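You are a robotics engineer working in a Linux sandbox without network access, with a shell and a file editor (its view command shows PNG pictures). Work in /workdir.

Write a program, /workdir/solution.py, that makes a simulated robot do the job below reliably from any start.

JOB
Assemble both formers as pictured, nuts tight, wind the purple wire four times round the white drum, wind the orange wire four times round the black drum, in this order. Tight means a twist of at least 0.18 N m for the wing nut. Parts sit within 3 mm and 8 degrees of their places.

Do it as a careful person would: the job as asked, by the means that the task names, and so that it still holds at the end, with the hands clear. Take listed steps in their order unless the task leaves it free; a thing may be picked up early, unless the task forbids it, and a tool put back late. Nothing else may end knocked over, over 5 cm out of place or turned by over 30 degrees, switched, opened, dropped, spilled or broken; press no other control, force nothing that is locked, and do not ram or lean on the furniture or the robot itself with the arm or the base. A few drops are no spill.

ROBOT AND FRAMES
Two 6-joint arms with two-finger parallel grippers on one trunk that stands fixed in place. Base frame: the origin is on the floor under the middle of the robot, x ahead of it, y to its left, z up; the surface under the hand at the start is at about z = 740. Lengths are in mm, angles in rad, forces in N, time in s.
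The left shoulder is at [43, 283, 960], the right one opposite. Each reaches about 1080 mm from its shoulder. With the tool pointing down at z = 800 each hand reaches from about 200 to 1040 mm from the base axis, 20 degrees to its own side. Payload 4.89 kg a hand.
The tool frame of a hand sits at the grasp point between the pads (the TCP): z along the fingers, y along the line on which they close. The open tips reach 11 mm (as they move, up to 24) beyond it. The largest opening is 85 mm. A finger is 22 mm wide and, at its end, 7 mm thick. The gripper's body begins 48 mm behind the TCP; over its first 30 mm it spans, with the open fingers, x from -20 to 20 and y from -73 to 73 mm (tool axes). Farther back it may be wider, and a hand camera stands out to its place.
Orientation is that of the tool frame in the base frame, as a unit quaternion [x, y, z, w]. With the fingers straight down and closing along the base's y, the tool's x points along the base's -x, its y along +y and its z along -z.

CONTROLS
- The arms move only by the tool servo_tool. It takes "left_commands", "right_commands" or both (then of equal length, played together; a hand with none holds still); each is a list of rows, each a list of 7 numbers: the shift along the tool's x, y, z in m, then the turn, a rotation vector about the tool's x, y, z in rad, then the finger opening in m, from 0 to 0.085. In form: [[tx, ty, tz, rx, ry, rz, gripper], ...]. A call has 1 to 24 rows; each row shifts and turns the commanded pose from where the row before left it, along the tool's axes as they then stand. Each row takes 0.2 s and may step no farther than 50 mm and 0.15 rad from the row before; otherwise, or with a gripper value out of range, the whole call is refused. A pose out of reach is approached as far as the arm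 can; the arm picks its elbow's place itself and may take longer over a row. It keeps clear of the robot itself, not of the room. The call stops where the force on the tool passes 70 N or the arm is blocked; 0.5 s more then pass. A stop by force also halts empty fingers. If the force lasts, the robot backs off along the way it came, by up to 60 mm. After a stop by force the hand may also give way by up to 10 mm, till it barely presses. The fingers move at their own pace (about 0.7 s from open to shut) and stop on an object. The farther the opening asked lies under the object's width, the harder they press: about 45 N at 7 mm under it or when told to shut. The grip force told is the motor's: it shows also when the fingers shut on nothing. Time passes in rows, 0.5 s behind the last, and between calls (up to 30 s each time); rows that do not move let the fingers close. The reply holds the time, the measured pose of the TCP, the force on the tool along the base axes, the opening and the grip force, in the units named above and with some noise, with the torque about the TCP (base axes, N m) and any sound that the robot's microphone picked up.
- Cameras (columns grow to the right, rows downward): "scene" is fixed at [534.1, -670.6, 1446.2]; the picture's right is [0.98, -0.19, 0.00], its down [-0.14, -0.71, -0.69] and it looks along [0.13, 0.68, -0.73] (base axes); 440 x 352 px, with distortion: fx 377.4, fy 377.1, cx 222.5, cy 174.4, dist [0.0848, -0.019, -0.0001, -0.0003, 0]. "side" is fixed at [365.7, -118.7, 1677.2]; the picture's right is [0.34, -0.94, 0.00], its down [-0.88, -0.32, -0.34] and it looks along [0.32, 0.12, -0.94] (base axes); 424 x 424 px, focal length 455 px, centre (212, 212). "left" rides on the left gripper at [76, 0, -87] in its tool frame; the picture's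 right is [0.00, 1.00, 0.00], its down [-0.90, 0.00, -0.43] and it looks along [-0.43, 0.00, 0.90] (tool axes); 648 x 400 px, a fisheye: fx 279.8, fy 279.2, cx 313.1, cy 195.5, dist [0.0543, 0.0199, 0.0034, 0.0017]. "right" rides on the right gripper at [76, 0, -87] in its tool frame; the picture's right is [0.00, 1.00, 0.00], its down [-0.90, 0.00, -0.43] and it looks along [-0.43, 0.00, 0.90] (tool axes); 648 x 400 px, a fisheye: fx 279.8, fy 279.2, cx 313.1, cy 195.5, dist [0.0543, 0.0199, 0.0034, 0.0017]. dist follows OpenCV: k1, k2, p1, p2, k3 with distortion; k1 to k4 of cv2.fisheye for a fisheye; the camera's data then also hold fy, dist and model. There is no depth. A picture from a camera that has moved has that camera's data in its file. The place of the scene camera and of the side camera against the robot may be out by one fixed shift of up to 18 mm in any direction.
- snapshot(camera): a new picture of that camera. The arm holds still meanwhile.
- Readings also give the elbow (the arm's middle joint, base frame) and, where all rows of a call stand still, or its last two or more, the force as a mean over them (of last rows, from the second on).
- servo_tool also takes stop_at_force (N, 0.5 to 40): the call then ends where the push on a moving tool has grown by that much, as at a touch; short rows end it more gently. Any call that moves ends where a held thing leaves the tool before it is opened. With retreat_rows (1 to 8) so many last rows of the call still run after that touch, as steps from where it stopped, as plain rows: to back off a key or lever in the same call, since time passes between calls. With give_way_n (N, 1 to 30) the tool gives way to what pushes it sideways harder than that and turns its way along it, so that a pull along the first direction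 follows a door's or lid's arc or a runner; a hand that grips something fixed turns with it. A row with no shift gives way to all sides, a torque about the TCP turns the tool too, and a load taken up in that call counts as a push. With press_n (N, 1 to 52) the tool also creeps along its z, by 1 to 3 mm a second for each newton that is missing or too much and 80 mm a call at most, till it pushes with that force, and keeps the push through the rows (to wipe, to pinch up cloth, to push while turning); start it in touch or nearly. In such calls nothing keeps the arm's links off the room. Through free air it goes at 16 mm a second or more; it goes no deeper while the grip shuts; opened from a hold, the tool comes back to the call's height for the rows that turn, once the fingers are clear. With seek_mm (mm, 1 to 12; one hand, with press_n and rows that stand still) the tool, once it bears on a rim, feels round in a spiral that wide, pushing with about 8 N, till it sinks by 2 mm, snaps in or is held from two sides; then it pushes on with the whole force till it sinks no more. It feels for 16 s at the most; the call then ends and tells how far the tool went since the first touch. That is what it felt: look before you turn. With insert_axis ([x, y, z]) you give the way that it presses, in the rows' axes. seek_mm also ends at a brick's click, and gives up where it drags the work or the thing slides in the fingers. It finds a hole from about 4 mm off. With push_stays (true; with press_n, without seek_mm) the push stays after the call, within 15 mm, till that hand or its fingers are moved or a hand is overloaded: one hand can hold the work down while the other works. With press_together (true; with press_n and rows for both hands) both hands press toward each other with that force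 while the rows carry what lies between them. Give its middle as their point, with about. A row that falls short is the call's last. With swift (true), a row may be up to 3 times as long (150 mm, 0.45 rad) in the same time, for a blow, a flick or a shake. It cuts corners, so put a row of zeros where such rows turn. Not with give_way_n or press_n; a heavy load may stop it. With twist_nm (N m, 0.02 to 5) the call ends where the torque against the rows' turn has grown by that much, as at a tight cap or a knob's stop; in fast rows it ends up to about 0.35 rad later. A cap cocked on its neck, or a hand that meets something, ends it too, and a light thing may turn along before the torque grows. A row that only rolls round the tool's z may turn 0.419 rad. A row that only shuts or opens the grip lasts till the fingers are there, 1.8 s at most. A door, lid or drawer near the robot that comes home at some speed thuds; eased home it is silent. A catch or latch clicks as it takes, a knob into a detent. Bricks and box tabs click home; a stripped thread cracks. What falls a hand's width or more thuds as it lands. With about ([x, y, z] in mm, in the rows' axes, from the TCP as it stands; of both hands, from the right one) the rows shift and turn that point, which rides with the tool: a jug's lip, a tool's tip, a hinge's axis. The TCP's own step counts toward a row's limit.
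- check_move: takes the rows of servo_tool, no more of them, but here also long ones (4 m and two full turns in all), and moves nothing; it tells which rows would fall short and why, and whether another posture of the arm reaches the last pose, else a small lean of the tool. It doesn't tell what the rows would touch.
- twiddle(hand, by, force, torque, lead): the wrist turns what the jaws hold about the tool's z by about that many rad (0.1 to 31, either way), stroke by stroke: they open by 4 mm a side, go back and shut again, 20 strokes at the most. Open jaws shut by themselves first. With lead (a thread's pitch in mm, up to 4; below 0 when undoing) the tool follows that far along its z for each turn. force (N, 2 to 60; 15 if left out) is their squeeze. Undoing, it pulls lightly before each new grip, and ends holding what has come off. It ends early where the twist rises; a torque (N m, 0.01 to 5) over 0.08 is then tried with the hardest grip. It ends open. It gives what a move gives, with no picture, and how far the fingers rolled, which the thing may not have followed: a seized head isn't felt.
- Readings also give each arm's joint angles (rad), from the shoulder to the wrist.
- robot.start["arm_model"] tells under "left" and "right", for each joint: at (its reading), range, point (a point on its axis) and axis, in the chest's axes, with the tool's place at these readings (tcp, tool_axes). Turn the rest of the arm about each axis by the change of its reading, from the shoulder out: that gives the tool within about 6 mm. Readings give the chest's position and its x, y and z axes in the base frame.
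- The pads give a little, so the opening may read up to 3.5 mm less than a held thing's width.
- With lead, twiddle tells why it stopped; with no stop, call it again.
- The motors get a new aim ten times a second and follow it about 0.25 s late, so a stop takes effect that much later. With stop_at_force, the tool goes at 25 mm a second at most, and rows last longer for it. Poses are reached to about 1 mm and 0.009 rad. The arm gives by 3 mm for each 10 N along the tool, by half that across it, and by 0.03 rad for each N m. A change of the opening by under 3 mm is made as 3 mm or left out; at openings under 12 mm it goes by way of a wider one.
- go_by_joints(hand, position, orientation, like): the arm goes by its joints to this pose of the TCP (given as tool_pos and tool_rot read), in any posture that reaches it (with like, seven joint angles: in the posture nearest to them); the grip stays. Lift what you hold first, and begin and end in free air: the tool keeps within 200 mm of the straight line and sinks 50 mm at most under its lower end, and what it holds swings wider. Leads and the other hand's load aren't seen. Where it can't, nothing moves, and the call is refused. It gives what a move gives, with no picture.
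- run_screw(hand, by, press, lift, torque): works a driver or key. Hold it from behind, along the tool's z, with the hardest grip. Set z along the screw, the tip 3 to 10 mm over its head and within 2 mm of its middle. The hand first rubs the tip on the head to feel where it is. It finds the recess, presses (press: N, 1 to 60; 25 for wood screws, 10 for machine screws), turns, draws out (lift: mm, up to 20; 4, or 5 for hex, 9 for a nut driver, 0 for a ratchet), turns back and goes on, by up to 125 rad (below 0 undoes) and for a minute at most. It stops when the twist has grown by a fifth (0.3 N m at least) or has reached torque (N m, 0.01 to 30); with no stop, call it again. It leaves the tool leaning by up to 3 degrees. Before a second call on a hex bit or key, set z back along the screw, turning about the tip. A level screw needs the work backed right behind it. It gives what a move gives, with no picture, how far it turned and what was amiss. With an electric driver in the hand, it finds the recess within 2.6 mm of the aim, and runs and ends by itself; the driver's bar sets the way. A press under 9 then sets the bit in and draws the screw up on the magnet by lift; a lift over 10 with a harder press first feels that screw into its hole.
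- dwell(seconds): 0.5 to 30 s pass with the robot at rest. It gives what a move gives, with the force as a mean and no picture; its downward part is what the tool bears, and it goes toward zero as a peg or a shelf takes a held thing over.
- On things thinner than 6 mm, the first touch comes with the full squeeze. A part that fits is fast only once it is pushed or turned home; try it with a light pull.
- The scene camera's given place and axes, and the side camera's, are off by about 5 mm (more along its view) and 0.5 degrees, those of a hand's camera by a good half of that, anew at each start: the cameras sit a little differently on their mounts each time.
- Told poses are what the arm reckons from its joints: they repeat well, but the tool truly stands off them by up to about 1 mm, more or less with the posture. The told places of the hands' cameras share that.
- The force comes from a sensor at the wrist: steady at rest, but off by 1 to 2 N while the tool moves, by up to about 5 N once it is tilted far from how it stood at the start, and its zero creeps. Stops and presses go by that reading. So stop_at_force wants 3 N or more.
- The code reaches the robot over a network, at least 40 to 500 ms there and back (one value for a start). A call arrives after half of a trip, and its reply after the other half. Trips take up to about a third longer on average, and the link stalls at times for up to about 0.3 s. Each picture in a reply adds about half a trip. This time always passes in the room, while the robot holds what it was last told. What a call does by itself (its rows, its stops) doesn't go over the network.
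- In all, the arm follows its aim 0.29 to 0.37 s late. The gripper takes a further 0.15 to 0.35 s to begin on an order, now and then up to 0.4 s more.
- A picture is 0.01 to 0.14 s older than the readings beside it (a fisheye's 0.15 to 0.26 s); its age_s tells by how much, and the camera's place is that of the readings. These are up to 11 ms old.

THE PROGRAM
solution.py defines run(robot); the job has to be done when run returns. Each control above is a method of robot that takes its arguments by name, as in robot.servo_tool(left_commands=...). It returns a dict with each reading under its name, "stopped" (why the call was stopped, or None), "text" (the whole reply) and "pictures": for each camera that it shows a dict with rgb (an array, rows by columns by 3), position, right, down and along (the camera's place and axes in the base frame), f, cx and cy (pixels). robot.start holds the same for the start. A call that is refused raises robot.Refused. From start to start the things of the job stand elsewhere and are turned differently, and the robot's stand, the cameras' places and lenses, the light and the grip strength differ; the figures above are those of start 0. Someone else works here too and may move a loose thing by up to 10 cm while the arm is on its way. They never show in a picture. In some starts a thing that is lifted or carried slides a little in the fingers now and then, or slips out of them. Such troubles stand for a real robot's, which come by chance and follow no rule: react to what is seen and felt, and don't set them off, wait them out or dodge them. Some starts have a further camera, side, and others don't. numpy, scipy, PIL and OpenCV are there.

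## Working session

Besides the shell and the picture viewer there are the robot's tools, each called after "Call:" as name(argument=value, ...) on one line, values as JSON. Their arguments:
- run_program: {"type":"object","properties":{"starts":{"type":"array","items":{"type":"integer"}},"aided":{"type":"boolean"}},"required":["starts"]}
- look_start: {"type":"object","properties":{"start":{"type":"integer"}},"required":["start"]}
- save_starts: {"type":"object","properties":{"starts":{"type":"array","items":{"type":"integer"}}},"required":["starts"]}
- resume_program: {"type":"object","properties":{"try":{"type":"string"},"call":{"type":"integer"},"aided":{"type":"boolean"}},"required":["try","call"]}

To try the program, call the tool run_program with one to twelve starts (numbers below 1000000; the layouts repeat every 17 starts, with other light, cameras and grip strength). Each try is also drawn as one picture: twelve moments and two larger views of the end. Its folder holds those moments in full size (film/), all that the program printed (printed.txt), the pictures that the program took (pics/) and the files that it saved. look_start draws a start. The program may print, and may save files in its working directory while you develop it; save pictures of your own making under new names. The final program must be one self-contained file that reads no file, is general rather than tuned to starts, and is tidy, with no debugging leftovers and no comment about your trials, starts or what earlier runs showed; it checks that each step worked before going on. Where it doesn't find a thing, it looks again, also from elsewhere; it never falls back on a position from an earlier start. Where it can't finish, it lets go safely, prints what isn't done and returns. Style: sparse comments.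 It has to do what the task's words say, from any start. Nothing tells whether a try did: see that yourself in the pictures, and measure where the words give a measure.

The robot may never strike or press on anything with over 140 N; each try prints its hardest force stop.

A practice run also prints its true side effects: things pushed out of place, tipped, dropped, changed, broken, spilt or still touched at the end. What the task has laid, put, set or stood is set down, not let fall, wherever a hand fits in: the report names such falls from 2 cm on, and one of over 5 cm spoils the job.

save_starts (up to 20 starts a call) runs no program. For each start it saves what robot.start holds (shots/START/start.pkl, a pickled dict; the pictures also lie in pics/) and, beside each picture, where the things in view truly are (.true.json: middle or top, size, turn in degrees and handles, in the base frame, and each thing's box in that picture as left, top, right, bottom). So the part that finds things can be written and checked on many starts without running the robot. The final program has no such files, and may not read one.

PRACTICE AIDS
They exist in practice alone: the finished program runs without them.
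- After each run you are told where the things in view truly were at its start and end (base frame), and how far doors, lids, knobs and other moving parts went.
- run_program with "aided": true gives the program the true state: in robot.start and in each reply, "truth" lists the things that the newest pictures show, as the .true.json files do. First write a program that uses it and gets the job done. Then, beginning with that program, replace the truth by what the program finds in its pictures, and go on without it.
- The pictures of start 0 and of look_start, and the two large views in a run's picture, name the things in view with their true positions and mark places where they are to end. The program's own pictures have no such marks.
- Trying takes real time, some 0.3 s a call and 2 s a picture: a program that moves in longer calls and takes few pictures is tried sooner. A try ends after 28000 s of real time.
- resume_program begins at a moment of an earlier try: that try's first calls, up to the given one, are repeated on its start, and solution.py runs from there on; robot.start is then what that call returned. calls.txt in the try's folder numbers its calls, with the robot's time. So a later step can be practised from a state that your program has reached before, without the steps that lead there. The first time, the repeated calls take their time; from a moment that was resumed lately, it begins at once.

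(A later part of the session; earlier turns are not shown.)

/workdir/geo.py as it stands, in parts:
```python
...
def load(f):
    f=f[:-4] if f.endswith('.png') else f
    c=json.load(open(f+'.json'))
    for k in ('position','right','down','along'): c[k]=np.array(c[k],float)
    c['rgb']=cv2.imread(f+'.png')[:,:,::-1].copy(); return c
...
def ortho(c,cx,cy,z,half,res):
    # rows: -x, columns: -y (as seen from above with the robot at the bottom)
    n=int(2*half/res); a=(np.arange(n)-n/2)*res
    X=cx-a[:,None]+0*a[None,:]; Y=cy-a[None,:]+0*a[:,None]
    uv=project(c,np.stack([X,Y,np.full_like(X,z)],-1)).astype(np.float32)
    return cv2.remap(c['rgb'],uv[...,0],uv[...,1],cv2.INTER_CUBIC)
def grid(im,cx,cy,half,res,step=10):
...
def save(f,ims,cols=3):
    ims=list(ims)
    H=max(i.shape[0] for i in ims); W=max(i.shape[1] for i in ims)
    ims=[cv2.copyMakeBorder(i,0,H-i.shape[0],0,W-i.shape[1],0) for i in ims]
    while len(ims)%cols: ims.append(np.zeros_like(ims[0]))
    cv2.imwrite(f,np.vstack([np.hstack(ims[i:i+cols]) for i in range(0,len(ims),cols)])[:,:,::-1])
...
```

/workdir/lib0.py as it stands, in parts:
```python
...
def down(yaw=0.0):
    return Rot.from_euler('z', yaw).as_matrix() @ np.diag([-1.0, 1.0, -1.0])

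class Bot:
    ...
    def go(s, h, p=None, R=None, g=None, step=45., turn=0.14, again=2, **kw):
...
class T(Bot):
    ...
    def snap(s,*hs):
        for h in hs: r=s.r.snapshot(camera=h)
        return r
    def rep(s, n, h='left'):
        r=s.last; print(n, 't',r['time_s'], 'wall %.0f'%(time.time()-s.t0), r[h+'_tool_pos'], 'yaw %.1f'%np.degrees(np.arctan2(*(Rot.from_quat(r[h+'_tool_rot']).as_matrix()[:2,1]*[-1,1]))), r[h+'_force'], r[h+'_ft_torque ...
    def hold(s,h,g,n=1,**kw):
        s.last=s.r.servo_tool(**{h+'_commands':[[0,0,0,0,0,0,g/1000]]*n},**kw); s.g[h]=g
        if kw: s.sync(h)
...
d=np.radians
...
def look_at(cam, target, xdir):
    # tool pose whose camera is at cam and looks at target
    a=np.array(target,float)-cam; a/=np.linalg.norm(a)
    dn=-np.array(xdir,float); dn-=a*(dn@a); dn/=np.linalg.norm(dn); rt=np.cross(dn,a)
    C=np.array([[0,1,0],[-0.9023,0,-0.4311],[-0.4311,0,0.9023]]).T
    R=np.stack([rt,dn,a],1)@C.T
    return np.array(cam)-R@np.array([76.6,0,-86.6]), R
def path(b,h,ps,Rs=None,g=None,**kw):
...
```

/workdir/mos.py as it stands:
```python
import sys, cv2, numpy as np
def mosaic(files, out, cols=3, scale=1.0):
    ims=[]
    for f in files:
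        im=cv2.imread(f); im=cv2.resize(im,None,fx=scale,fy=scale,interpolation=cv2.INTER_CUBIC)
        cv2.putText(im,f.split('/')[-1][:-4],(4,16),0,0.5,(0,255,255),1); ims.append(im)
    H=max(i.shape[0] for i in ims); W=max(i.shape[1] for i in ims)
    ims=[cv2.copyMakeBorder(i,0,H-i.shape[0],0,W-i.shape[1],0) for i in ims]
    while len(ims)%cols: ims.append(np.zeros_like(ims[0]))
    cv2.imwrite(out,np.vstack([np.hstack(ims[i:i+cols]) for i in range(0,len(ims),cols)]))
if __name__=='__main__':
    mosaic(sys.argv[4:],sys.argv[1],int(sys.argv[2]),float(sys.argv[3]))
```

View /workdir/v/a.png

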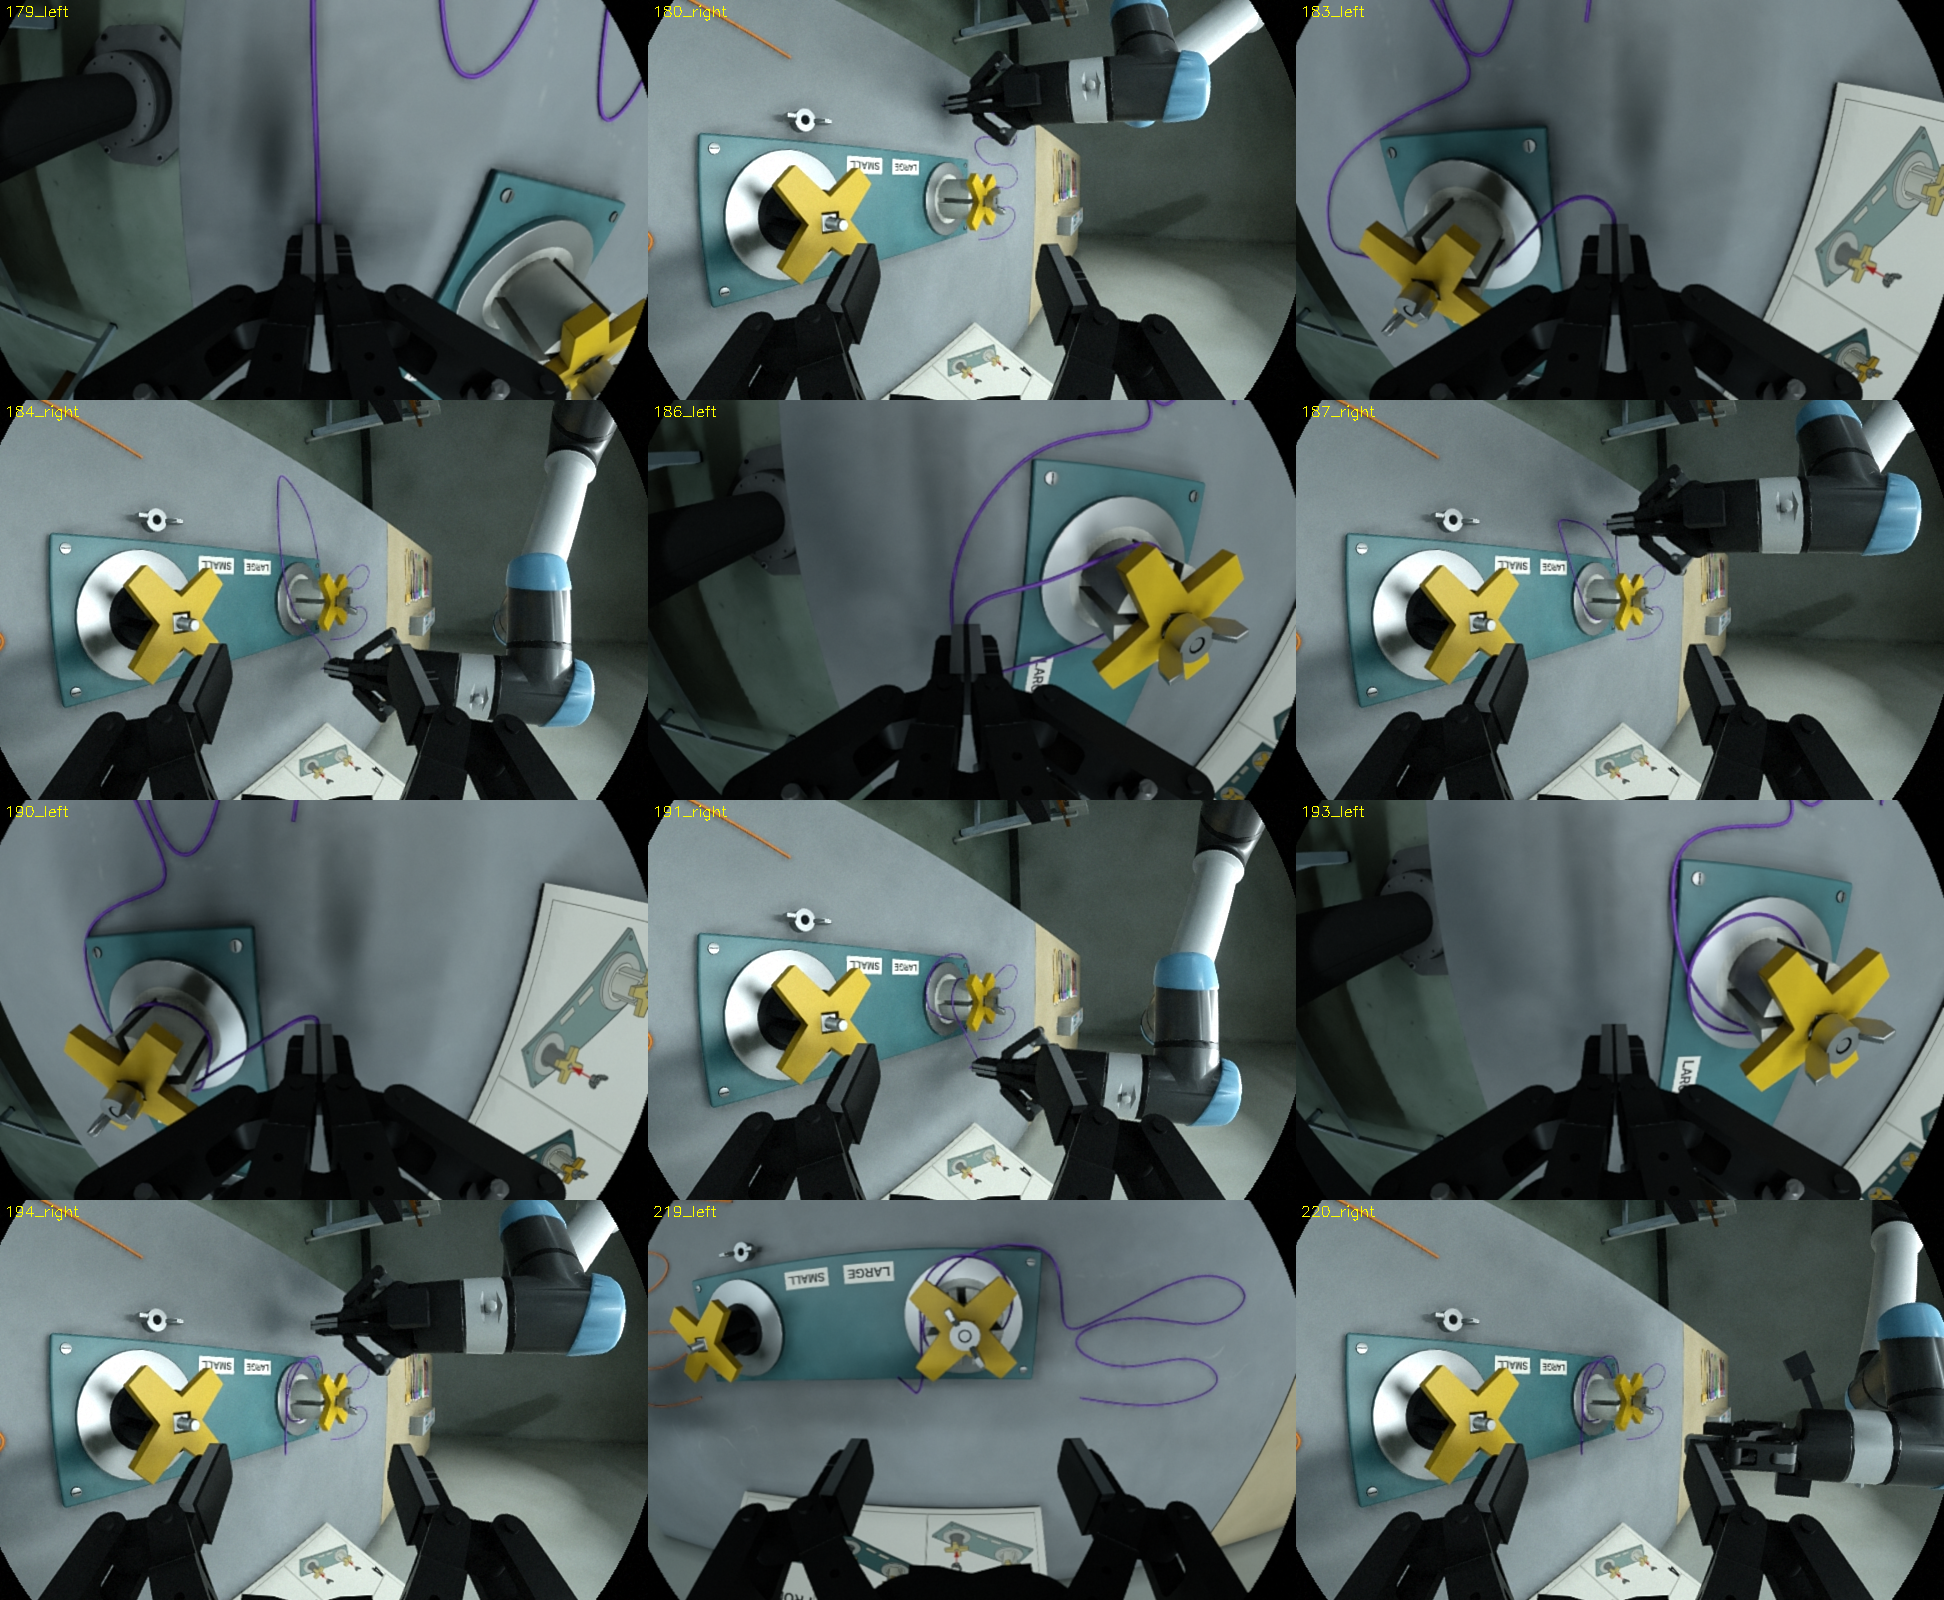

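```bash
cd /workdir; cat > t1.py <<'EOF'
from geo import *
from scipy import ndimage as ni
from scipy.sparse import coo_matrix
from scipy.sparse.csgraph import dijkstra
out=[]
for f,cy,col in [('shots/0/pics/000_left',200,'p'),('shots/0/pics/000_right',-340,'o')]:
    c=load(f); im=ortho(c,680,cy,741,200,.5); x=cv2.GaussianBlur(im.astype(np.float32),(0,0),1.5)+3
    l=np.log(x); s=(l[...,0]+l[...,2])/2-l[...,1] if col=='p' else l[...,0]-l[...,2]
    s=s-ni.median_filter(s,21); m=s>0.06
    lab,n=ni.label(m,np.ones((3,3))); ext=[(np.ptp(np.nonzero(lab==i+1),axis=1).sum()) for i in range(n)]; m=lab==1+np.argmax(ext)
    r,q=np.nonzero(m); idx=-np.ones(m.shape,int); idx[r,q]=np.arange(len(r)); A=[];B=[];W=[]
    for dr,dq in [(0,1),(1,0),(1,1),(1,-1)]:
        j=idx[np.clip(r+dr,0,799),np.clip(q+dq,0,799)]; k=j>=0; A+=list(np.nonzero(k)[0]);B+=list(j[k]);W+=list(np.hypot(dr,dq)/s[r[k],q[k]])
    G=coo_matrix((W,(A,B)),(len(r),)*2); a=np.argmax(dijkstra(G,False,0)); D,pr=dijkstra(G,False,a,return_predecessors=True); b=np.argmax(D); P=[b]
    while P[-1]!=a: P.append(pr[P[-1]])
    P=np.stack([680-(r[P]-400)*.5,cy-(q[P]-400)*.5],1); P=ni.gaussian_filter1d(P,4,axis=0,mode='nearest'); S=np.r_[0,np.cumsum(np.linalg.norm(np.diff(P,axis=0),axis=1))]
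    print(S[-1],P[0],P[-1])
    im=grid(im,680,cy,200,.5,50)
    for t in np.arange(0,S[-1],100):
        p=P[np.searchsorted(S,t)]; cv2.putText(im,'%d'%t,(int(400+(cy-p[1])*2),int(400+(680-p[0])*2)),0,.4,(0,0,0),1)
    out.append(im)
save('v/a.png',out,2)
c=load('runs/004_start0/pics/045_left'); save('v/b.png',[grid(ortho(c,570,60,741.2,25,.05),570,60,25,.05,5)],1)
EOF
python3 t1.py
```

```text
328.48541050074505 [580.7064106 347.5388694] [575.19409638  35.7935894 ]
1416.294774938244 [ 796.3577855 -356.2935894] [ 576.8236814 -185.7935894]
```

View /workdir/v/a.png

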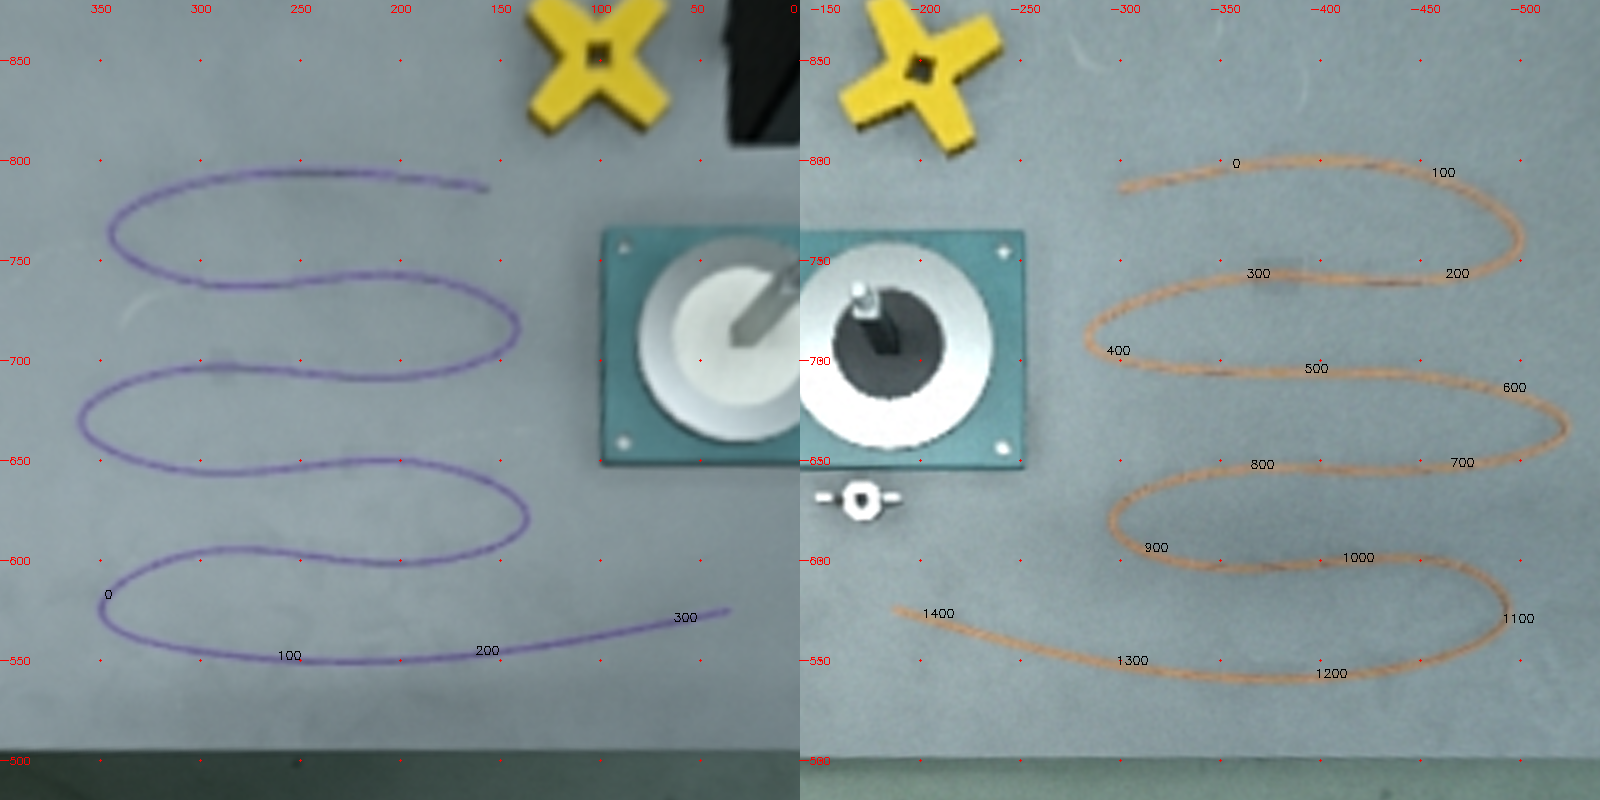

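```bash
cd /workdir; which gcc cc clang; cat >> lib0.py <<'EOF'
SIDE={'left':1.0,'right':-1.0}
def tilted(psi,beta):
    return Rot.from_euler('z',psi).as_matrix()@Rot.from_euler('y',-beta).as_matrix()@down(0)
def arm(h,p,R):
    # stretch of the arm (mm) and the angle of its last joint
    m=SIDE[h]; w=np.array(p,float)-242*R[:,2]-[60,420*m,960]
    r=np.hypot(w[0],w[1]); pan=np.arctan2(w[1],w[0])+m*np.arcsin(min(1,134.1/r))
    u=np.array([np.cos(pan),np.sin(pan),0]); n=np.array([-u[1],u[0],0])
    a5=np.cross(R[:,2],n); a5/=np.linalg.norm(a5)
    w4=w-100*a5
    q6=m*np.arctan2(-(a5@R[:,1]),-(a5@R[:,0]))
    return np.hypot(w4@u,w4[2]),q6,pan
EOF
python3 -c "
from lib0 import *
print(arm('left',[576.1,222,1099.8],down(0)),arm('right',[638.8,-266.7,1110.1],down(0)),arm('left',[827.1,-55.4,922.2],down(d(-9.6))),arm('left',[705.2,31,835.6],down(d(-90))),np.hypot(425,392.2))
"
cat lib0.py > solution.py; cat >> solution.py <<'EOF'

def run(robot):
    b = T(robot); h='left'; b.g[h]=0
    L=np.array([703.3,34.6]); ZF=754
    b.hold(h,50); b.go(h,b.p[h]+[0,0,40])
    b.go('right',[600,-350,1000]); b.go('right',*look_at([560,-290,900],[700,35,790],[-1,-.3,0]))
    b.go(h,[571,50,875],down(-np.pi/2+0.15),g=20)
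    b.go(h,[571,50,764.4]); b.hold(h,0); b.rep('grip')
    r=100; z=785+24
    b.go(h,[600,35,z],down(-np.pi/2))
    a=np.pi+np.pi*np.arange(1,13)/12
    path(b,h,[[L[0]+r*np.cos(t),L[1]+r*np.sin(t),z] for t in a],[down(t-1.5*np.pi) for t in a]); b.snap(h,'right')
    b.go(h,[L[0]+40,L[1]+120,z],step=25)
    S0=780; per=190
    b.go(h,[L[0]+28,L[1]+400,z+60],step=30); b.rep('pull'); b.snap(h,'right')
    sl=d(15)
    b.go(h,[L[0]+28,L[1]+S0*np.cos(sl),ZF+10+24+S0*np.sin(sl)],step=30); b.rep('pull'); b.snap(h,'right','side','scene')
    def pose(c,s,a,beta,psi=None):
        t=2*np.pi*(c-0.5); e=np.array([np.cos(t),np.sin(t)]); f=np.array([-e[1],e[0]])
        tip=np.r_[L+28*e+a*np.arcsinh(s/a)*f, ZF+np.hypot(s,a)-a]
        if psi is None: psi=np.arctan2(tip[1]-300,tip[0]-60)
        R=tilted(psi,beta); return tip-24*R[:,2]-11*R[:,0],R
    ps=[pose(0.5,S0,a,d(bt),d(ps)) for a,bt,ps in [(900,15,90),(500,30,70),(300,45,50),(180,60,30),(130,65,15),(100,65,0)]]
    for p,R in ps: b.go(h,p,R,step=30)
    b.rep('up'); b.snap(h,'right','scene')
    for k in range(14):
        cs=0.5+0.25*(k+np.arange(1,13)/12)
        ps=[]
        for c in cs:
            s=S0-per*(c-0.5); ps.append(pose(c,s,90,d(np.interp(s,[150,550],[20,70]))))
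        print('stretch',max(arm(h,*q)[0] for q in ps))
        path(b,h,[q[0] for q in ps],[q[1] for q in ps]); b.rep('c %.2f'%c); b.snap('right')
        if k%2: b.snap(h)
        if b.last['stopped']: break
    b.go(h,[L[0]-30,L[1]-115,780],down(-np.pi/2),step=15); b.snap(h,'right'); b.hold(h,30); b.go(h,[*b.p[h][:2],900],down(0)); b.go(h,[760,35,900],g=85); b.snap(h,'right')
EOF
```

```text
(np.float64(579.7401085169322), np.float64(0.12129180815452462), np.float64(-0.12129180815452462)) (np.float64(622.5435392272304), np.float64(0.03303359167684264), np.float64(0.03303359167684264)) (np.float64(818.3352926977781), np.float64(0.23810895392599563), np.float64(-0.4056605621174513)) (np.float64(652.0568245104873), np.float64(-1.2071848648828851), np.float64(-0.36361146191201127)) 578.3129256725981
which: no gcc in (/usr/local/sbin:/usr/local/bin:/usr/sbin:/usr/bin:/sbin:/bin)
which: no cc in (/usr/local/sbin:/usr/local/bin:/usr/sbin:/usr/bin:/sbin:/bin)
which: no clang in (/usr/local/sbin:/usr/local/bin:/usr/sbin:/usr/bin:/sbin:/bin)
```

Call:
resume_program(try="008_start0", call=142, aided=true)

```text
start 0: the program ran to its end; ended at 310 s after 72 calls; force stops 0; side effects: none; picture: runs/010_start0/film.png
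truly, at the start (base frame, mm): white drum middle [861.0, -91.0, 762.0], turned 79.0 degrees; keeper star middle [843.0, 103.0, 744.0], turned -88.0 degrees; black drum middle [856.0, 19.0, 762.0], turned -75.0 degrees; keeper star middle [838.0, -199.0, 744.0], turned 164.0 degrees; wing nut middle [629.0, -172.0, 750.0], turned 90.0 degrees; wing nut middle [558.0, -55.0, 750.0], turned 122.0 degrees; purple wire middle [659.0, 235.0, 741.0]; orange wire middle [662.0, -383.0, 741.0]
truly, at the end (base frame, mm): white drum middle [703.0, 35.0, 777.0], turned 91.0 degrees; keeper star middle [703.0, 35.0, 804.0], turned -90.0 degrees; black drum middle [703.0, -186.0, 777.0], turned -90.0 degrees; keeper star middle [703.0, -185.0, 804.0], turned 180.0 degrees; wing nut middle [629.0, -172.0, 750.0], turned 90.0 degrees; wing nut middle [703.0, 35.0, 822.0], turned -148.0 degrees; purple wire middle [746.0, 196.0, 745.0]; orange wire middle [662.0, -383.0, 741.0]; former leaflet middle [1032.0, -75.0, 873.0], turned -90.0 degrees
grip t 219.3 wall 20 [571.4, 49.5, 765.2] yaw -81.3 [0.4, 0.5, 1.3] [-0.03, 0.04, 0.04] 0.0 45.1  []
pull t 231.9 wall 66 [731.7, 434.7, 868.6] yaw 90.0 [0.2, -0.2, -0.2] [0.03, 0.01, 0.02] 0.0 36.9  []
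pull t 235.9 wall 83 [732.3, 788.0, 989.5] yaw 90.0 [0.1, 0.2, -0.3] [-0.07, 0.0, 0.01] 0.0 37.5  []
up t 247.4 wall 119 [715.4, 310.5, 1460.4] yaw -0.0 [1.8, 1.1, -2.1] [0.0, -0.16, -0.11] 0.0 36.2 stopped in row 2 (left hand): the held thing left the tool; the commanded pose is now the  []
stretch 606.5960692263794
c 0.75 t 251.4 wall 126 [435.5, 71.8, 1421.0] yaw -30.9 [0.7, 0.8, -1.7] [-0.08, -0.17, -0.13] 0.0 36.4  []
stretch 712.719812034797
c 1.00 t 254.9 wall 132 [660.4, -199.7, 1373.8] yaw -39.7 [0.4, 0.6, -1.4] [-0.08, -0.15, -0.08] 0.0 36.3  []
stretch 793.2587688266944
c 1.25 t 258.7 wall 140 [924.0, 12.8, 1326.1] yaw -18.4 [0.9, 0.7, -1.8] [-0.03, -0.19, -0.09] 0.0 36.3  []
stretch 758.0766510143521
c 1.50 t 262.3 wall 145 [712.1, 267.9, 1279.5] yaw -2.7 [2.2, 1.3, -2.3] [0.01, -0.21, -0.13] 0.0 36.3  []
stretch 473.4356045972346
c 1.75 t 266.1 wall 153 [462.3, 71.6, 1232.6] yaw -29.4 [0.6, 0.4, -1.5] [-0.05, -0.15, -0.09] 0.0 35.9  []
stretch 622.2492934119053
c 2.00 t 269.6 wall 158 [661.4, -172.6, 1187.1] yaw -38.2 [0.0, 1.0, -0.7] [-0.08, -0.09, -0.08] 0.0 36.2  []
stretch 717.2143656556494
c 2.25 t 273.4 wall 165 [897.1, 11.8, 1141.9] yaw -18.9 [0.4, 0.3, -1.5] [-0.02, -0.16, 0.01] 0.0 36.9  []
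stretch 692.5060524770707
c 2.50 t 277.0 wall 172 [718.7, 233.6, 1096.9] yaw -5.7 [1.5, 0.0, -1.8] [0.05, -0.04, 0.02] 0.0 36.1  []
stretch 446.8658126694155
c 2.75 t 280.8 wall 179 [507.7, 66.2, 1051.8] yaw -27.4 [1.0, 0.4, -1.2] [-0.06, 0.0, -0.07] 0.0 36.2  []
stretch 606.6067325037491
c 3.00 t 284.3 wall 184 [669.0, -135.9, 1007.7] yaw -35.6 [-0.3, -0.4, -1.2] [-0.01, -0.13, 0.05] 0.0 36.1  []
stretch 697.4466101049704
c 3.25 t 288.1 wall 192 [859.2, 7.8, 963.8] yaw -20.1 [0.2, 0.0, -1.3] [-0.01, -0.09, 0.02] 0.0 35.5  []
stretch 680.8869813798893
c 3.50 t 291.7 wall 197 [729.9, 177.1, 918.4] yaw -10.5 [1.0, -0.6, -0.3] [0.09, 0.1, 0.05] 0.0 36.2  []
stretch 498.42833124703355
c 3.75 t 295.6 wall 204 [582.8, 61.1, 875.1] yaw -24.4 [1.0, 0.6, -0.8] [-0.08, 0.1, -0.03] 0.0 36.1  []
stretch 598.4301928033731
c 4.00 t 299.1 wall 209 [677.2, -63.4, 835.7] yaw -30.7 [0.4, 0.0, -0.9] [-0.02, 0.01, 0.02] 0.0 36.9  []
```

```bash
cd /workdir; F=($(ls runs/010_start0/pics/*.png | grep -v 000_)); echo ${#F[@]}; python3 mos.py v/a.png 3 1 ${F[@]:0:14} ${F[@]: -1}
```

```text
36
```

View /workdir/v/a.png

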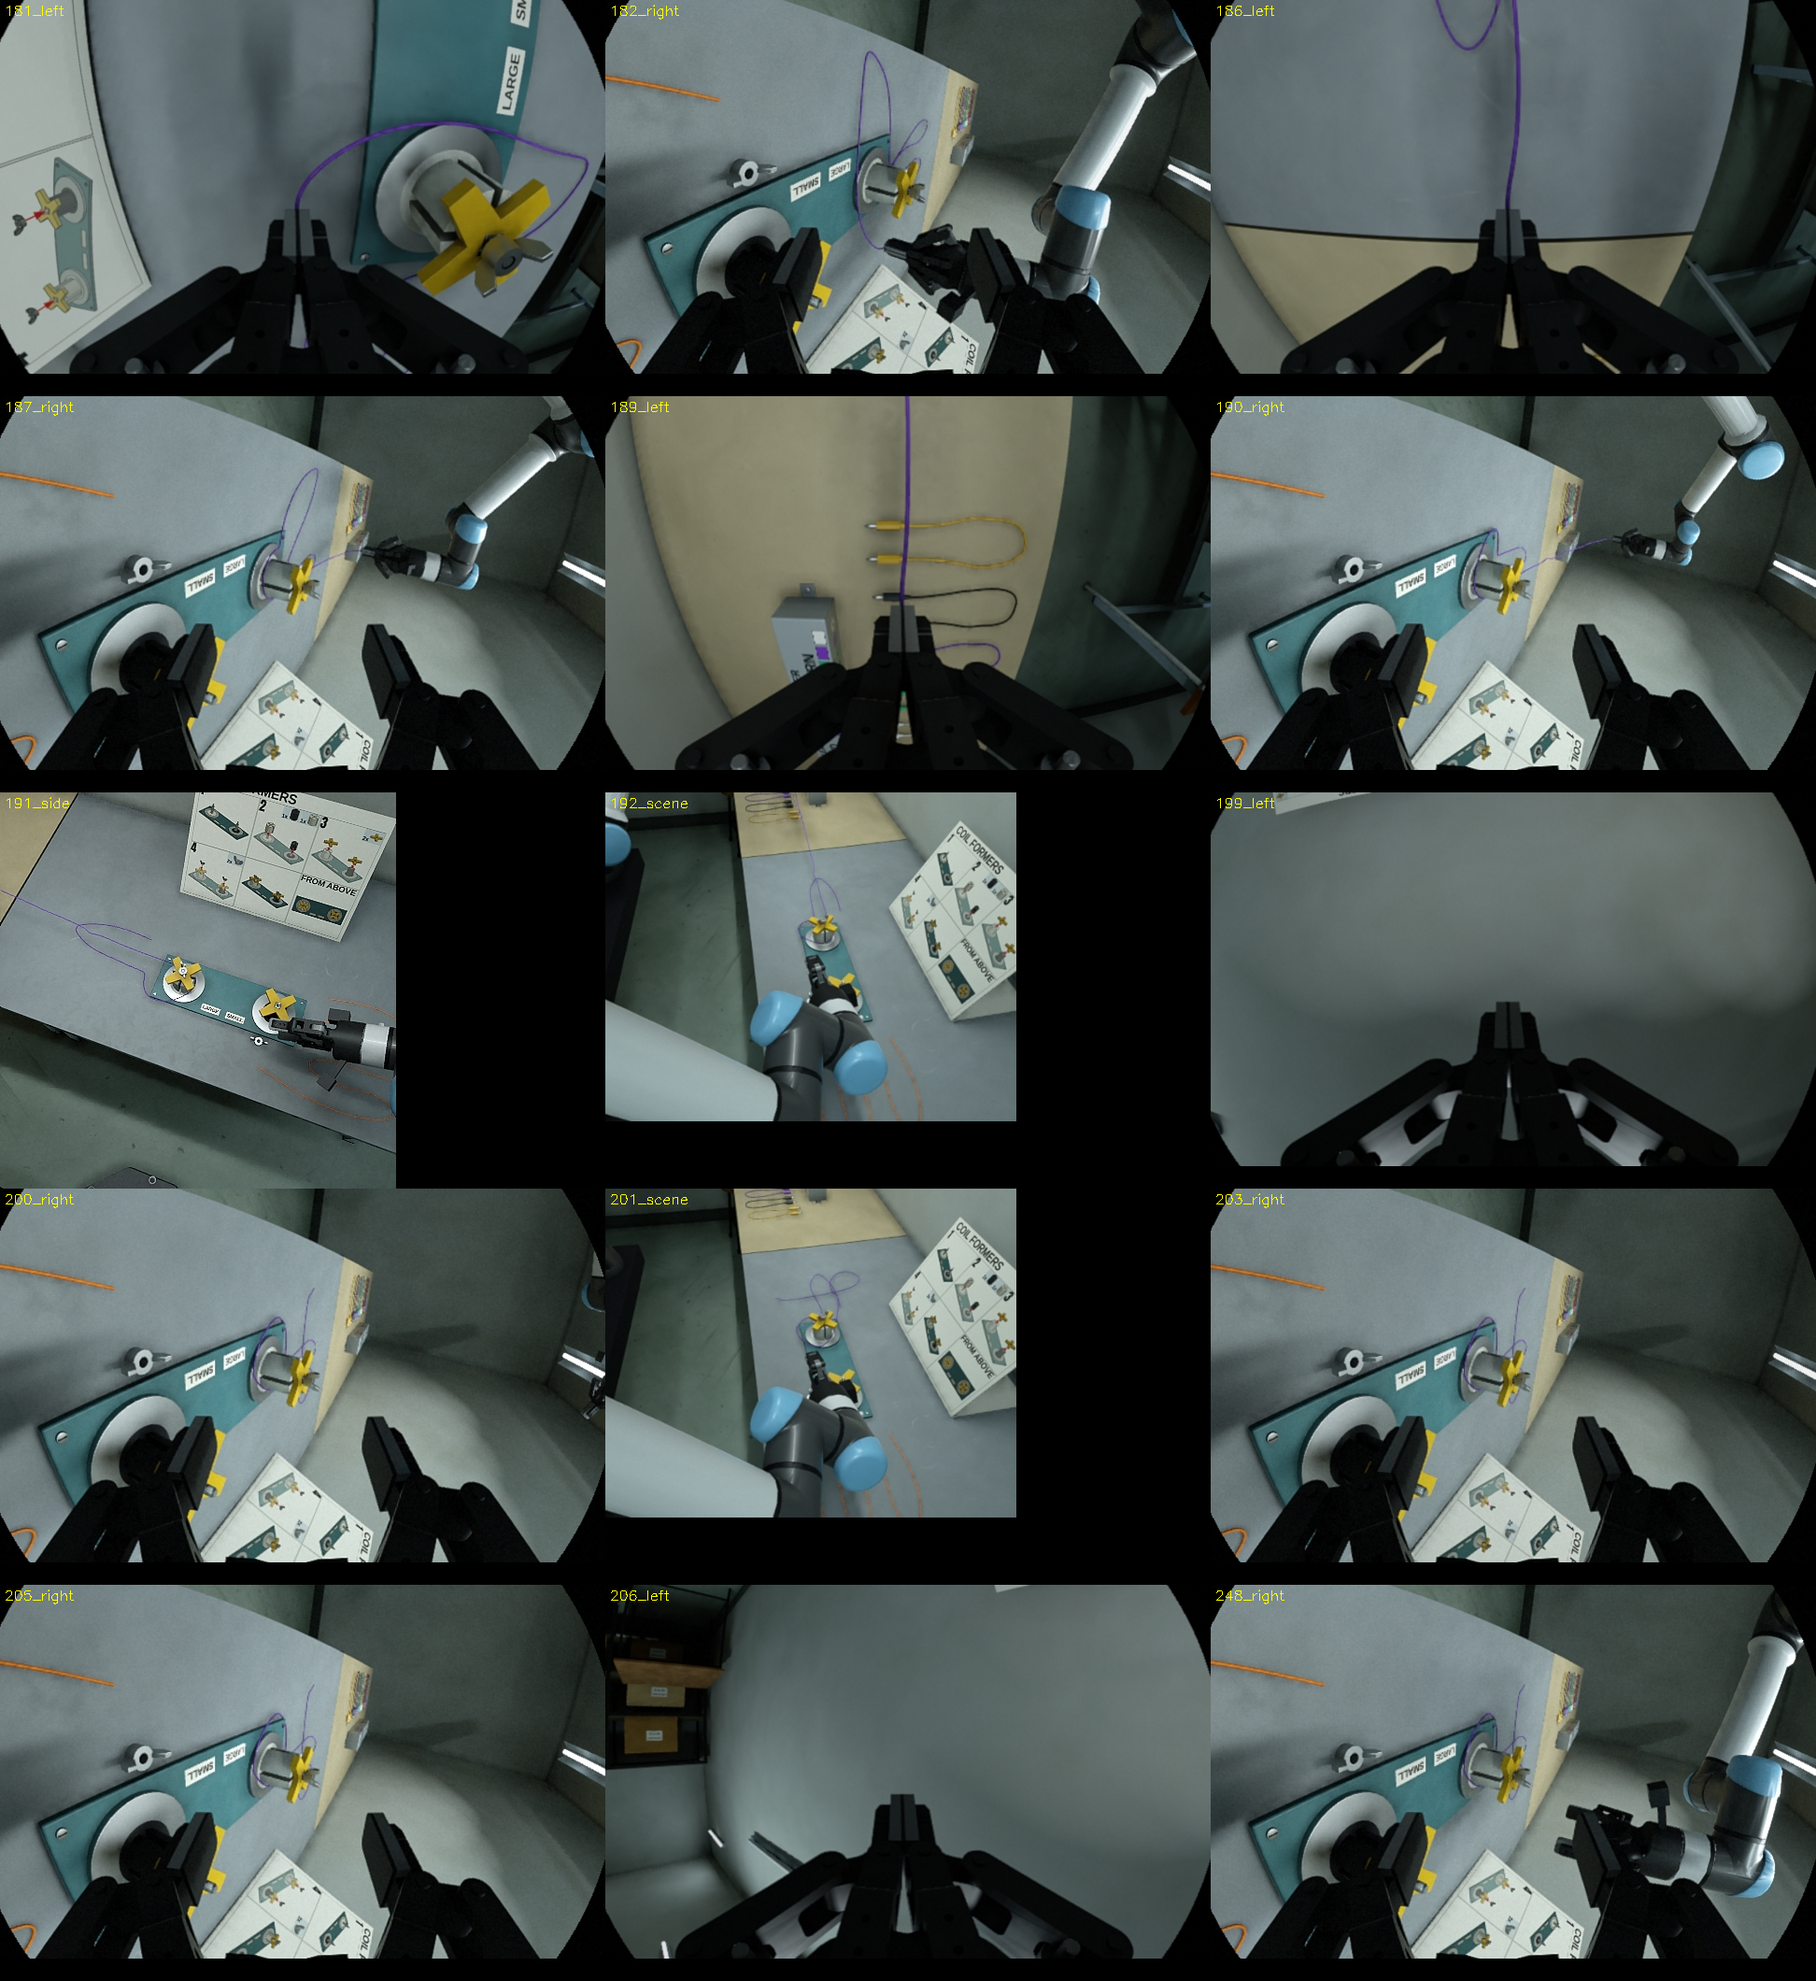

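```bash
cd /workdir; python3 - <<'EOF'
t=open('solution.py').read()
t=t.replace("b.go(h,[571,50,764.4]); b.hold(h,0); b.rep('grip')","b.go(h,[571,55,768],g=14); b.go(h,[571,55,762],step=1,stop_at_force=3); b.rep('touch'); b.go(h,b.p[h]-[0,0,0.8]); b.hold(h,0); b.rep('grip')")
t=t.replace("b.go(h,[600,35,z],down(-np.pi/2))","b.go(h,[600,35,z],down(-np.pi/2)); b.rep('lift')")
t=t.replace("for t in a]); b.snap(h,'right')","for t in a]); b.rep('half')")
t=t.replace("b.rep('pull'); b.snap(h,'right')\n","b.rep('pull')\n").replace("b.snap(h,'right','side','scene')","")
t=t.replace("for p,R in ps: b.go(h,p,R,step=30)","for p,R in ps:\n        b.go(h,p,R,step=30); b.rep('rise')\n        if b.last['stopped']: return")
open('solution.py','w').write(t)
EOF
```

```text
(no output)
```

Call:
resume_program(try="008_start0", call=142, aided=true)

```text
start 0: the program ran to its end; ended at 244 s after 17 calls; force stops 0; side effects: none; picture: runs/011_start0/film.png
truly, at the start (base frame, mm): white drum middle [861.0, -91.0, 762.0], turned 79.0 degrees; keeper star middle [843.0, 103.0, 744.0], turned -88.0 degrees; black drum middle [856.0, 19.0, 762.0], turned -75.0 degrees; keeper star middle [838.0, -199.0, 744.0], turned 164.0 degrees; wing nut middle [629.0, -172.0, 750.0], turned 90.0 degrees; wing nut middle [558.0, -55.0, 750.0], turned 122.0 degrees; purple wire middle [659.0, 235.0, 741.0]; orange wire middle [662.0, -383.0, 741.0]
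truly, at the end (base frame, mm): white drum middle [703.0, 35.0, 777.0], turned 92.0 degrees; keeper star middle [703.0, 35.0, 804.0], turned -89.0 degrees; black drum middle [703.0, -186.0, 777.0], turned -90.0 degrees; keeper star middle [703.0, -185.0, 804.0], turned 180.0 degrees; wing nut middle [629.0, -172.0, 750.0], turned 90.0 degrees; wing nut middle [703.0, 35.0, 822.0], turned -148.0 degrees; purple wire middle [701.0, 265.0, 744.0]; orange wire middle [662.0, -383.0, 741.0]; former leaflet middle [1032.0, -75.0, 873.0], turned -90.0 degrees
touch t 219.5 wall 18 [571.1, 54.8, 764.4] yaw -81.6 [-0.4, 1.2, 1.0] [-0.18, -0.07, 0.02] 14.4 0.1 stopped in row 6 (left hand): the force on the tool changed by as much as was asked; the c []
grip t 222.6 wall 23 [571.1, 54.8, 764.2] yaw -81.6 [0.4, 1.0, 3.5] [-0.11, -0.01, 0.01] 0.5 42.1  []
lift t 224.1 wall 27 [600.2, 35.2, 808.9] yaw -89.7 [-0.4, 1.1, 0.6] [-0.17, -0.06, 0.0] 0.0 39.6  []
half t 229.8 wall 45 [803.6, 35.3, 809.2] yaw 90.2 [0.0, -0.2, 0.2] [0.03, -0.03, 0.0] 0.0 33.1  []
pull t 234.7 wall 62 [730.6, 435.0, 869.6] yaw 90.2 [0.1, 0.0, 0.3] [0.01, -0.02, 0.02] 0.0 33.2  []
pull t 238.2 wall 72 [729.6, 787.9, 991.3] yaw 90.2 [0.3, 0.3, 0.4] [-0.07, 0.06, 0.02] 0.0 33.7  []
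rise t 239.8 wall 77 [730.0, 744.2, 1072.2] yaw 90.1 [0.4, 1.1, 0.0] [-0.18, 0.06, 0.04] 0.0 33.2  []
rise t 241.9 wall 83 [729.0, 646.4, 1207.6] yaw 70.2 [2.2, 0.7, 0.0] [-0.08, 0.25, 0.15] 0.0 33.1  []
rise t 243.9 wall 90 [724.3, 533.3, 1314.5] yaw 50.3 [1.4, 0.8, -1.0] [0.05, 0.07, 0.11] 0.0 32.5 stopped in row 6 (left hand): the held thing left the tool; the commanded pose is now the  []
```

```bash
cd /workdir; python3 - <<'EOF'
t=open('solution.py').read()
a=t.index("    r=100; z=785+24"); e=t.index("    a=np.pi+np.pi*np.arange(1,13)/12")
t=t[:a]+"""    r=100; z=785+24
    z0=b.p[h][2]
    b.go(h,[565,25,z0+3],down(d(-115)),step=20); b.go(h,[535,-10,z0+3],down(d(-140)),step=20); b.go(h,[503-22,-52,z0+1],step=20); b.rep('edge'); b.snap(h)
    b.hold(h,20); b.snap(h); b.go(h,b.p[h]-[0,0,18]); b.snap(h); b.hold(h,0); b.rep('deep'); b.snap(h)
    b.go(h,b.p[h]+[0,0,50]); b.snap(h)
    b.go(h,[603,-10,z+15],down(-np.pi/2)); b.rep('lift')
    z+=-10
"""+t[e:]
t=t.replace("a=np.pi+np.pi*np.arange(1,13)/12","a=np.pi+np.pi*np.arange(3,13)/12")
t=t.replace("b.go(h,[571,55,768],g=14); b.go(h,[571,55,762]","b.go(h,[570,62,768],g=14); b.go(h,[570,62,762]").replace("[571,50,875]","[570,62,875]")
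t=t.replace("return tip-24*R[:,2]-11*R[:,0],R","return tip-6*R[:,2]-11*R[:,0],R").replace("ZF+10+24+S0","ZF+10+6+S0")
open('solution.py','w').write(t)
EOF
```

```text
(no output)
```

Call:
resume_program(try="008_start0", call=142, aided=true)

```text
start 0: the program ran to its end; ended at 324 s after 78 calls; force stops 0; side effects: none; picture: runs/012_start0/film.png
truly, at the start (base frame, mm): white drum middle [861.0, -91.0, 762.0], turned 79.0 degrees; keeper star middle [843.0, 103.0, 744.0], turned -88.0 degrees; black drum middle [856.0, 19.0, 762.0], turned -75.0 degrees; keeper star middle [838.0, -199.0, 744.0], turned 164.0 degrees; wing nut middle [629.0, -172.0, 750.0], turned 90.0 degrees; wing nut middle [558.0, -55.0, 750.0], turned 122.0 degrees; purple wire middle [659.0, 235.0, 741.0]; orange wire middle [662.0, -383.0, 741.0]
truly, at the end (base frame, mm): white drum middle [703.0, 34.0, 777.0], turned 90.0 degrees; keeper star middle [703.0, 35.0, 804.0], turned -90.0 degrees; black drum middle [703.0, -186.0, 777.0], turned -90.0 degrees; keeper star middle [703.0, -185.0, 804.0], turned 180.0 degrees; wing nut middle [629.0, -172.0, 750.0], turned 90.0 degrees; wing nut middle [703.0, 35.0, 822.0], turned -148.0 degrees; purple wire middle [653.0, 230.0, 706.0]; orange wire middle [662.0, -383.0, 741.0]; former leaflet middle [1032.0, -75.0, 873.0], turned -90.0 degrees
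 0.04] 0.0 36.3  []
rise t 254.5 wall 71 [734.5, 653.5, 1192.2] yaw 69.8 [1.1, 0.7, -0.4] [-0.03, 0.14, 0.11] 0.0 36.1  []
rise t 256.6 wall 72 [734.5, 540.6, 1302.8] yaw 50.0 [2.1, 0.8, -1.3] [0.07, 0.16, 0.14] 0.0 36.0  []
rise t 258.5 wall 75 [732.5, 424.1, 1387.6] yaw 30.1 [2.4, 0.1, -1.9] [0.18, -0.06, 0.2] 0.0 35.7  []
rise t 259.9 wall 76 [731.5, 356.4, 1427.9] yaw 15.0 [2.1, -0.1, -2.3] [0.15, -0.13, 0.14] 0.0 36.0  []
rise t 261.2 wall 77 [731.0, 308.2, 1453.5] yaw -0.0 [2.1, 0.5, -1.9] [0.05, -0.1, -0.03] 0.0 36.5  []
up t 261.2 wall 77 [731.0, 308.2, 1453.5] yaw -0.0 [2.1, 0.5, -1.9] [0.05, -0.1, -0.03] 0.0 36.5  []
stretch 611.8296308146594
c 0.75 t 265.3 wall 86 [451.1, 61.8, 1414.9] yaw -31.2 [0.6, 0.2, -2.1] [-0.11, -0.22, -0.06] 0.0 36.4  []
stretch 723.5253782979241
c 1.00 t 269.0 wall 91 [675.2, -211.7, 1366.4] yaw -39.8 [0.2, 0.9, -0.8] [-0.06, -0.09, -0.1] 0.0 36.8  []
stretch 805.5305735631523
c 1.25 t 272.9 wall 99 [941.6, 6.0, 1319.8] yaw -18.3 [1.1, -0.1, -1.6] [0.02, -0.15, -0.01] 0.0 36.2  []
stretch 770.3985893164198
c 1.50 t 276.4 wall 103 [730.2, 265.5, 1273.4] yaw -3.0 [1.6, 0.6, -2.2] [0.06, -0.21, -0.03] 0.0 36.1  []
stretch 482.83624192808855
c 1.75 t 280.2 wall 110 [478.1, 62.2, 1225.7] yaw -29.5 [0.4, 0.4, -2.6] [-0.1, -0.26, -0.05] 0.0 36.1  []
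stretch 634.0578544032081
c 2.00 t 283.8 wall 115 [675.8, -183.0, 1179.4] yaw -38.4 [-0.1, 0.9, -1.6] [-0.15, -0.16, -0.07] 0.0 36.3  []
stretch 728.9001619392093
c 2.25 t 287.5 wall 121 [912.6, 5.2, 1132.6] yaw -19.0 [0.8, 1.2, -0.9] [-0.07, -0.06, -0.14] 0.0 35.8  []
stretch 703.6634473837294
c 2.50 t 291.0 wall 126 [734.4, 231.1, 1085.8] yaw -5.9 [1.4, 0.3, -1.1] [0.04, 0.01, -0.02] 0.0 36.1  []
stretch 454.25168755184137
c 2.75 t 294.9 wall 133 [520.4, 59.5, 1039.0] yaw -27.4 [0.8, 0.4, -0.9] [-0.06, -0.01, -0.05] 0.0 35.8  []
stretch 613.9638111979696
c 3.00 t 298.4 wall 138 [679.6, -143.7, 992.6] yaw -35.6 [-0.4, 0.2, -1.1] [-0.05, -0.14, 0.04] 0.0 36.5  []
stretch 704.457982181663
c 3.25 t 302.2 wall 145 [869.1, 2.9, 947.8] yaw -20.1 [0.6, 0.0, -1.3] [-0.02, -0.04, 0.02] 0.0 36.8  []
stretch 687.4107176954552
c 3.50 t 305.8 wall 150 [739.6, 174.4, 902.4] yaw -10.5 [1.1, 0.2, -0.6] [-0.02, 0.11, 0.01] 0.0 36.2  []
stretch 502.6588682629355
c 3.75 t 309.6 wall 157 [590.4, 57.4, 858.2] yaw -24.2 [0.4, 1.1, -0.3] [-0.15, 0.06, -0.03] 0.0 36.1  []
stretch 602.8793076022437
c 4.00 t 313.1 wall 163 [683.7, -67.1, 818.9] yaw -30.6 [-0.2, 0.4, 0.3] [-0.05, -0.04, 0.01] 0.0 36.6  []
```

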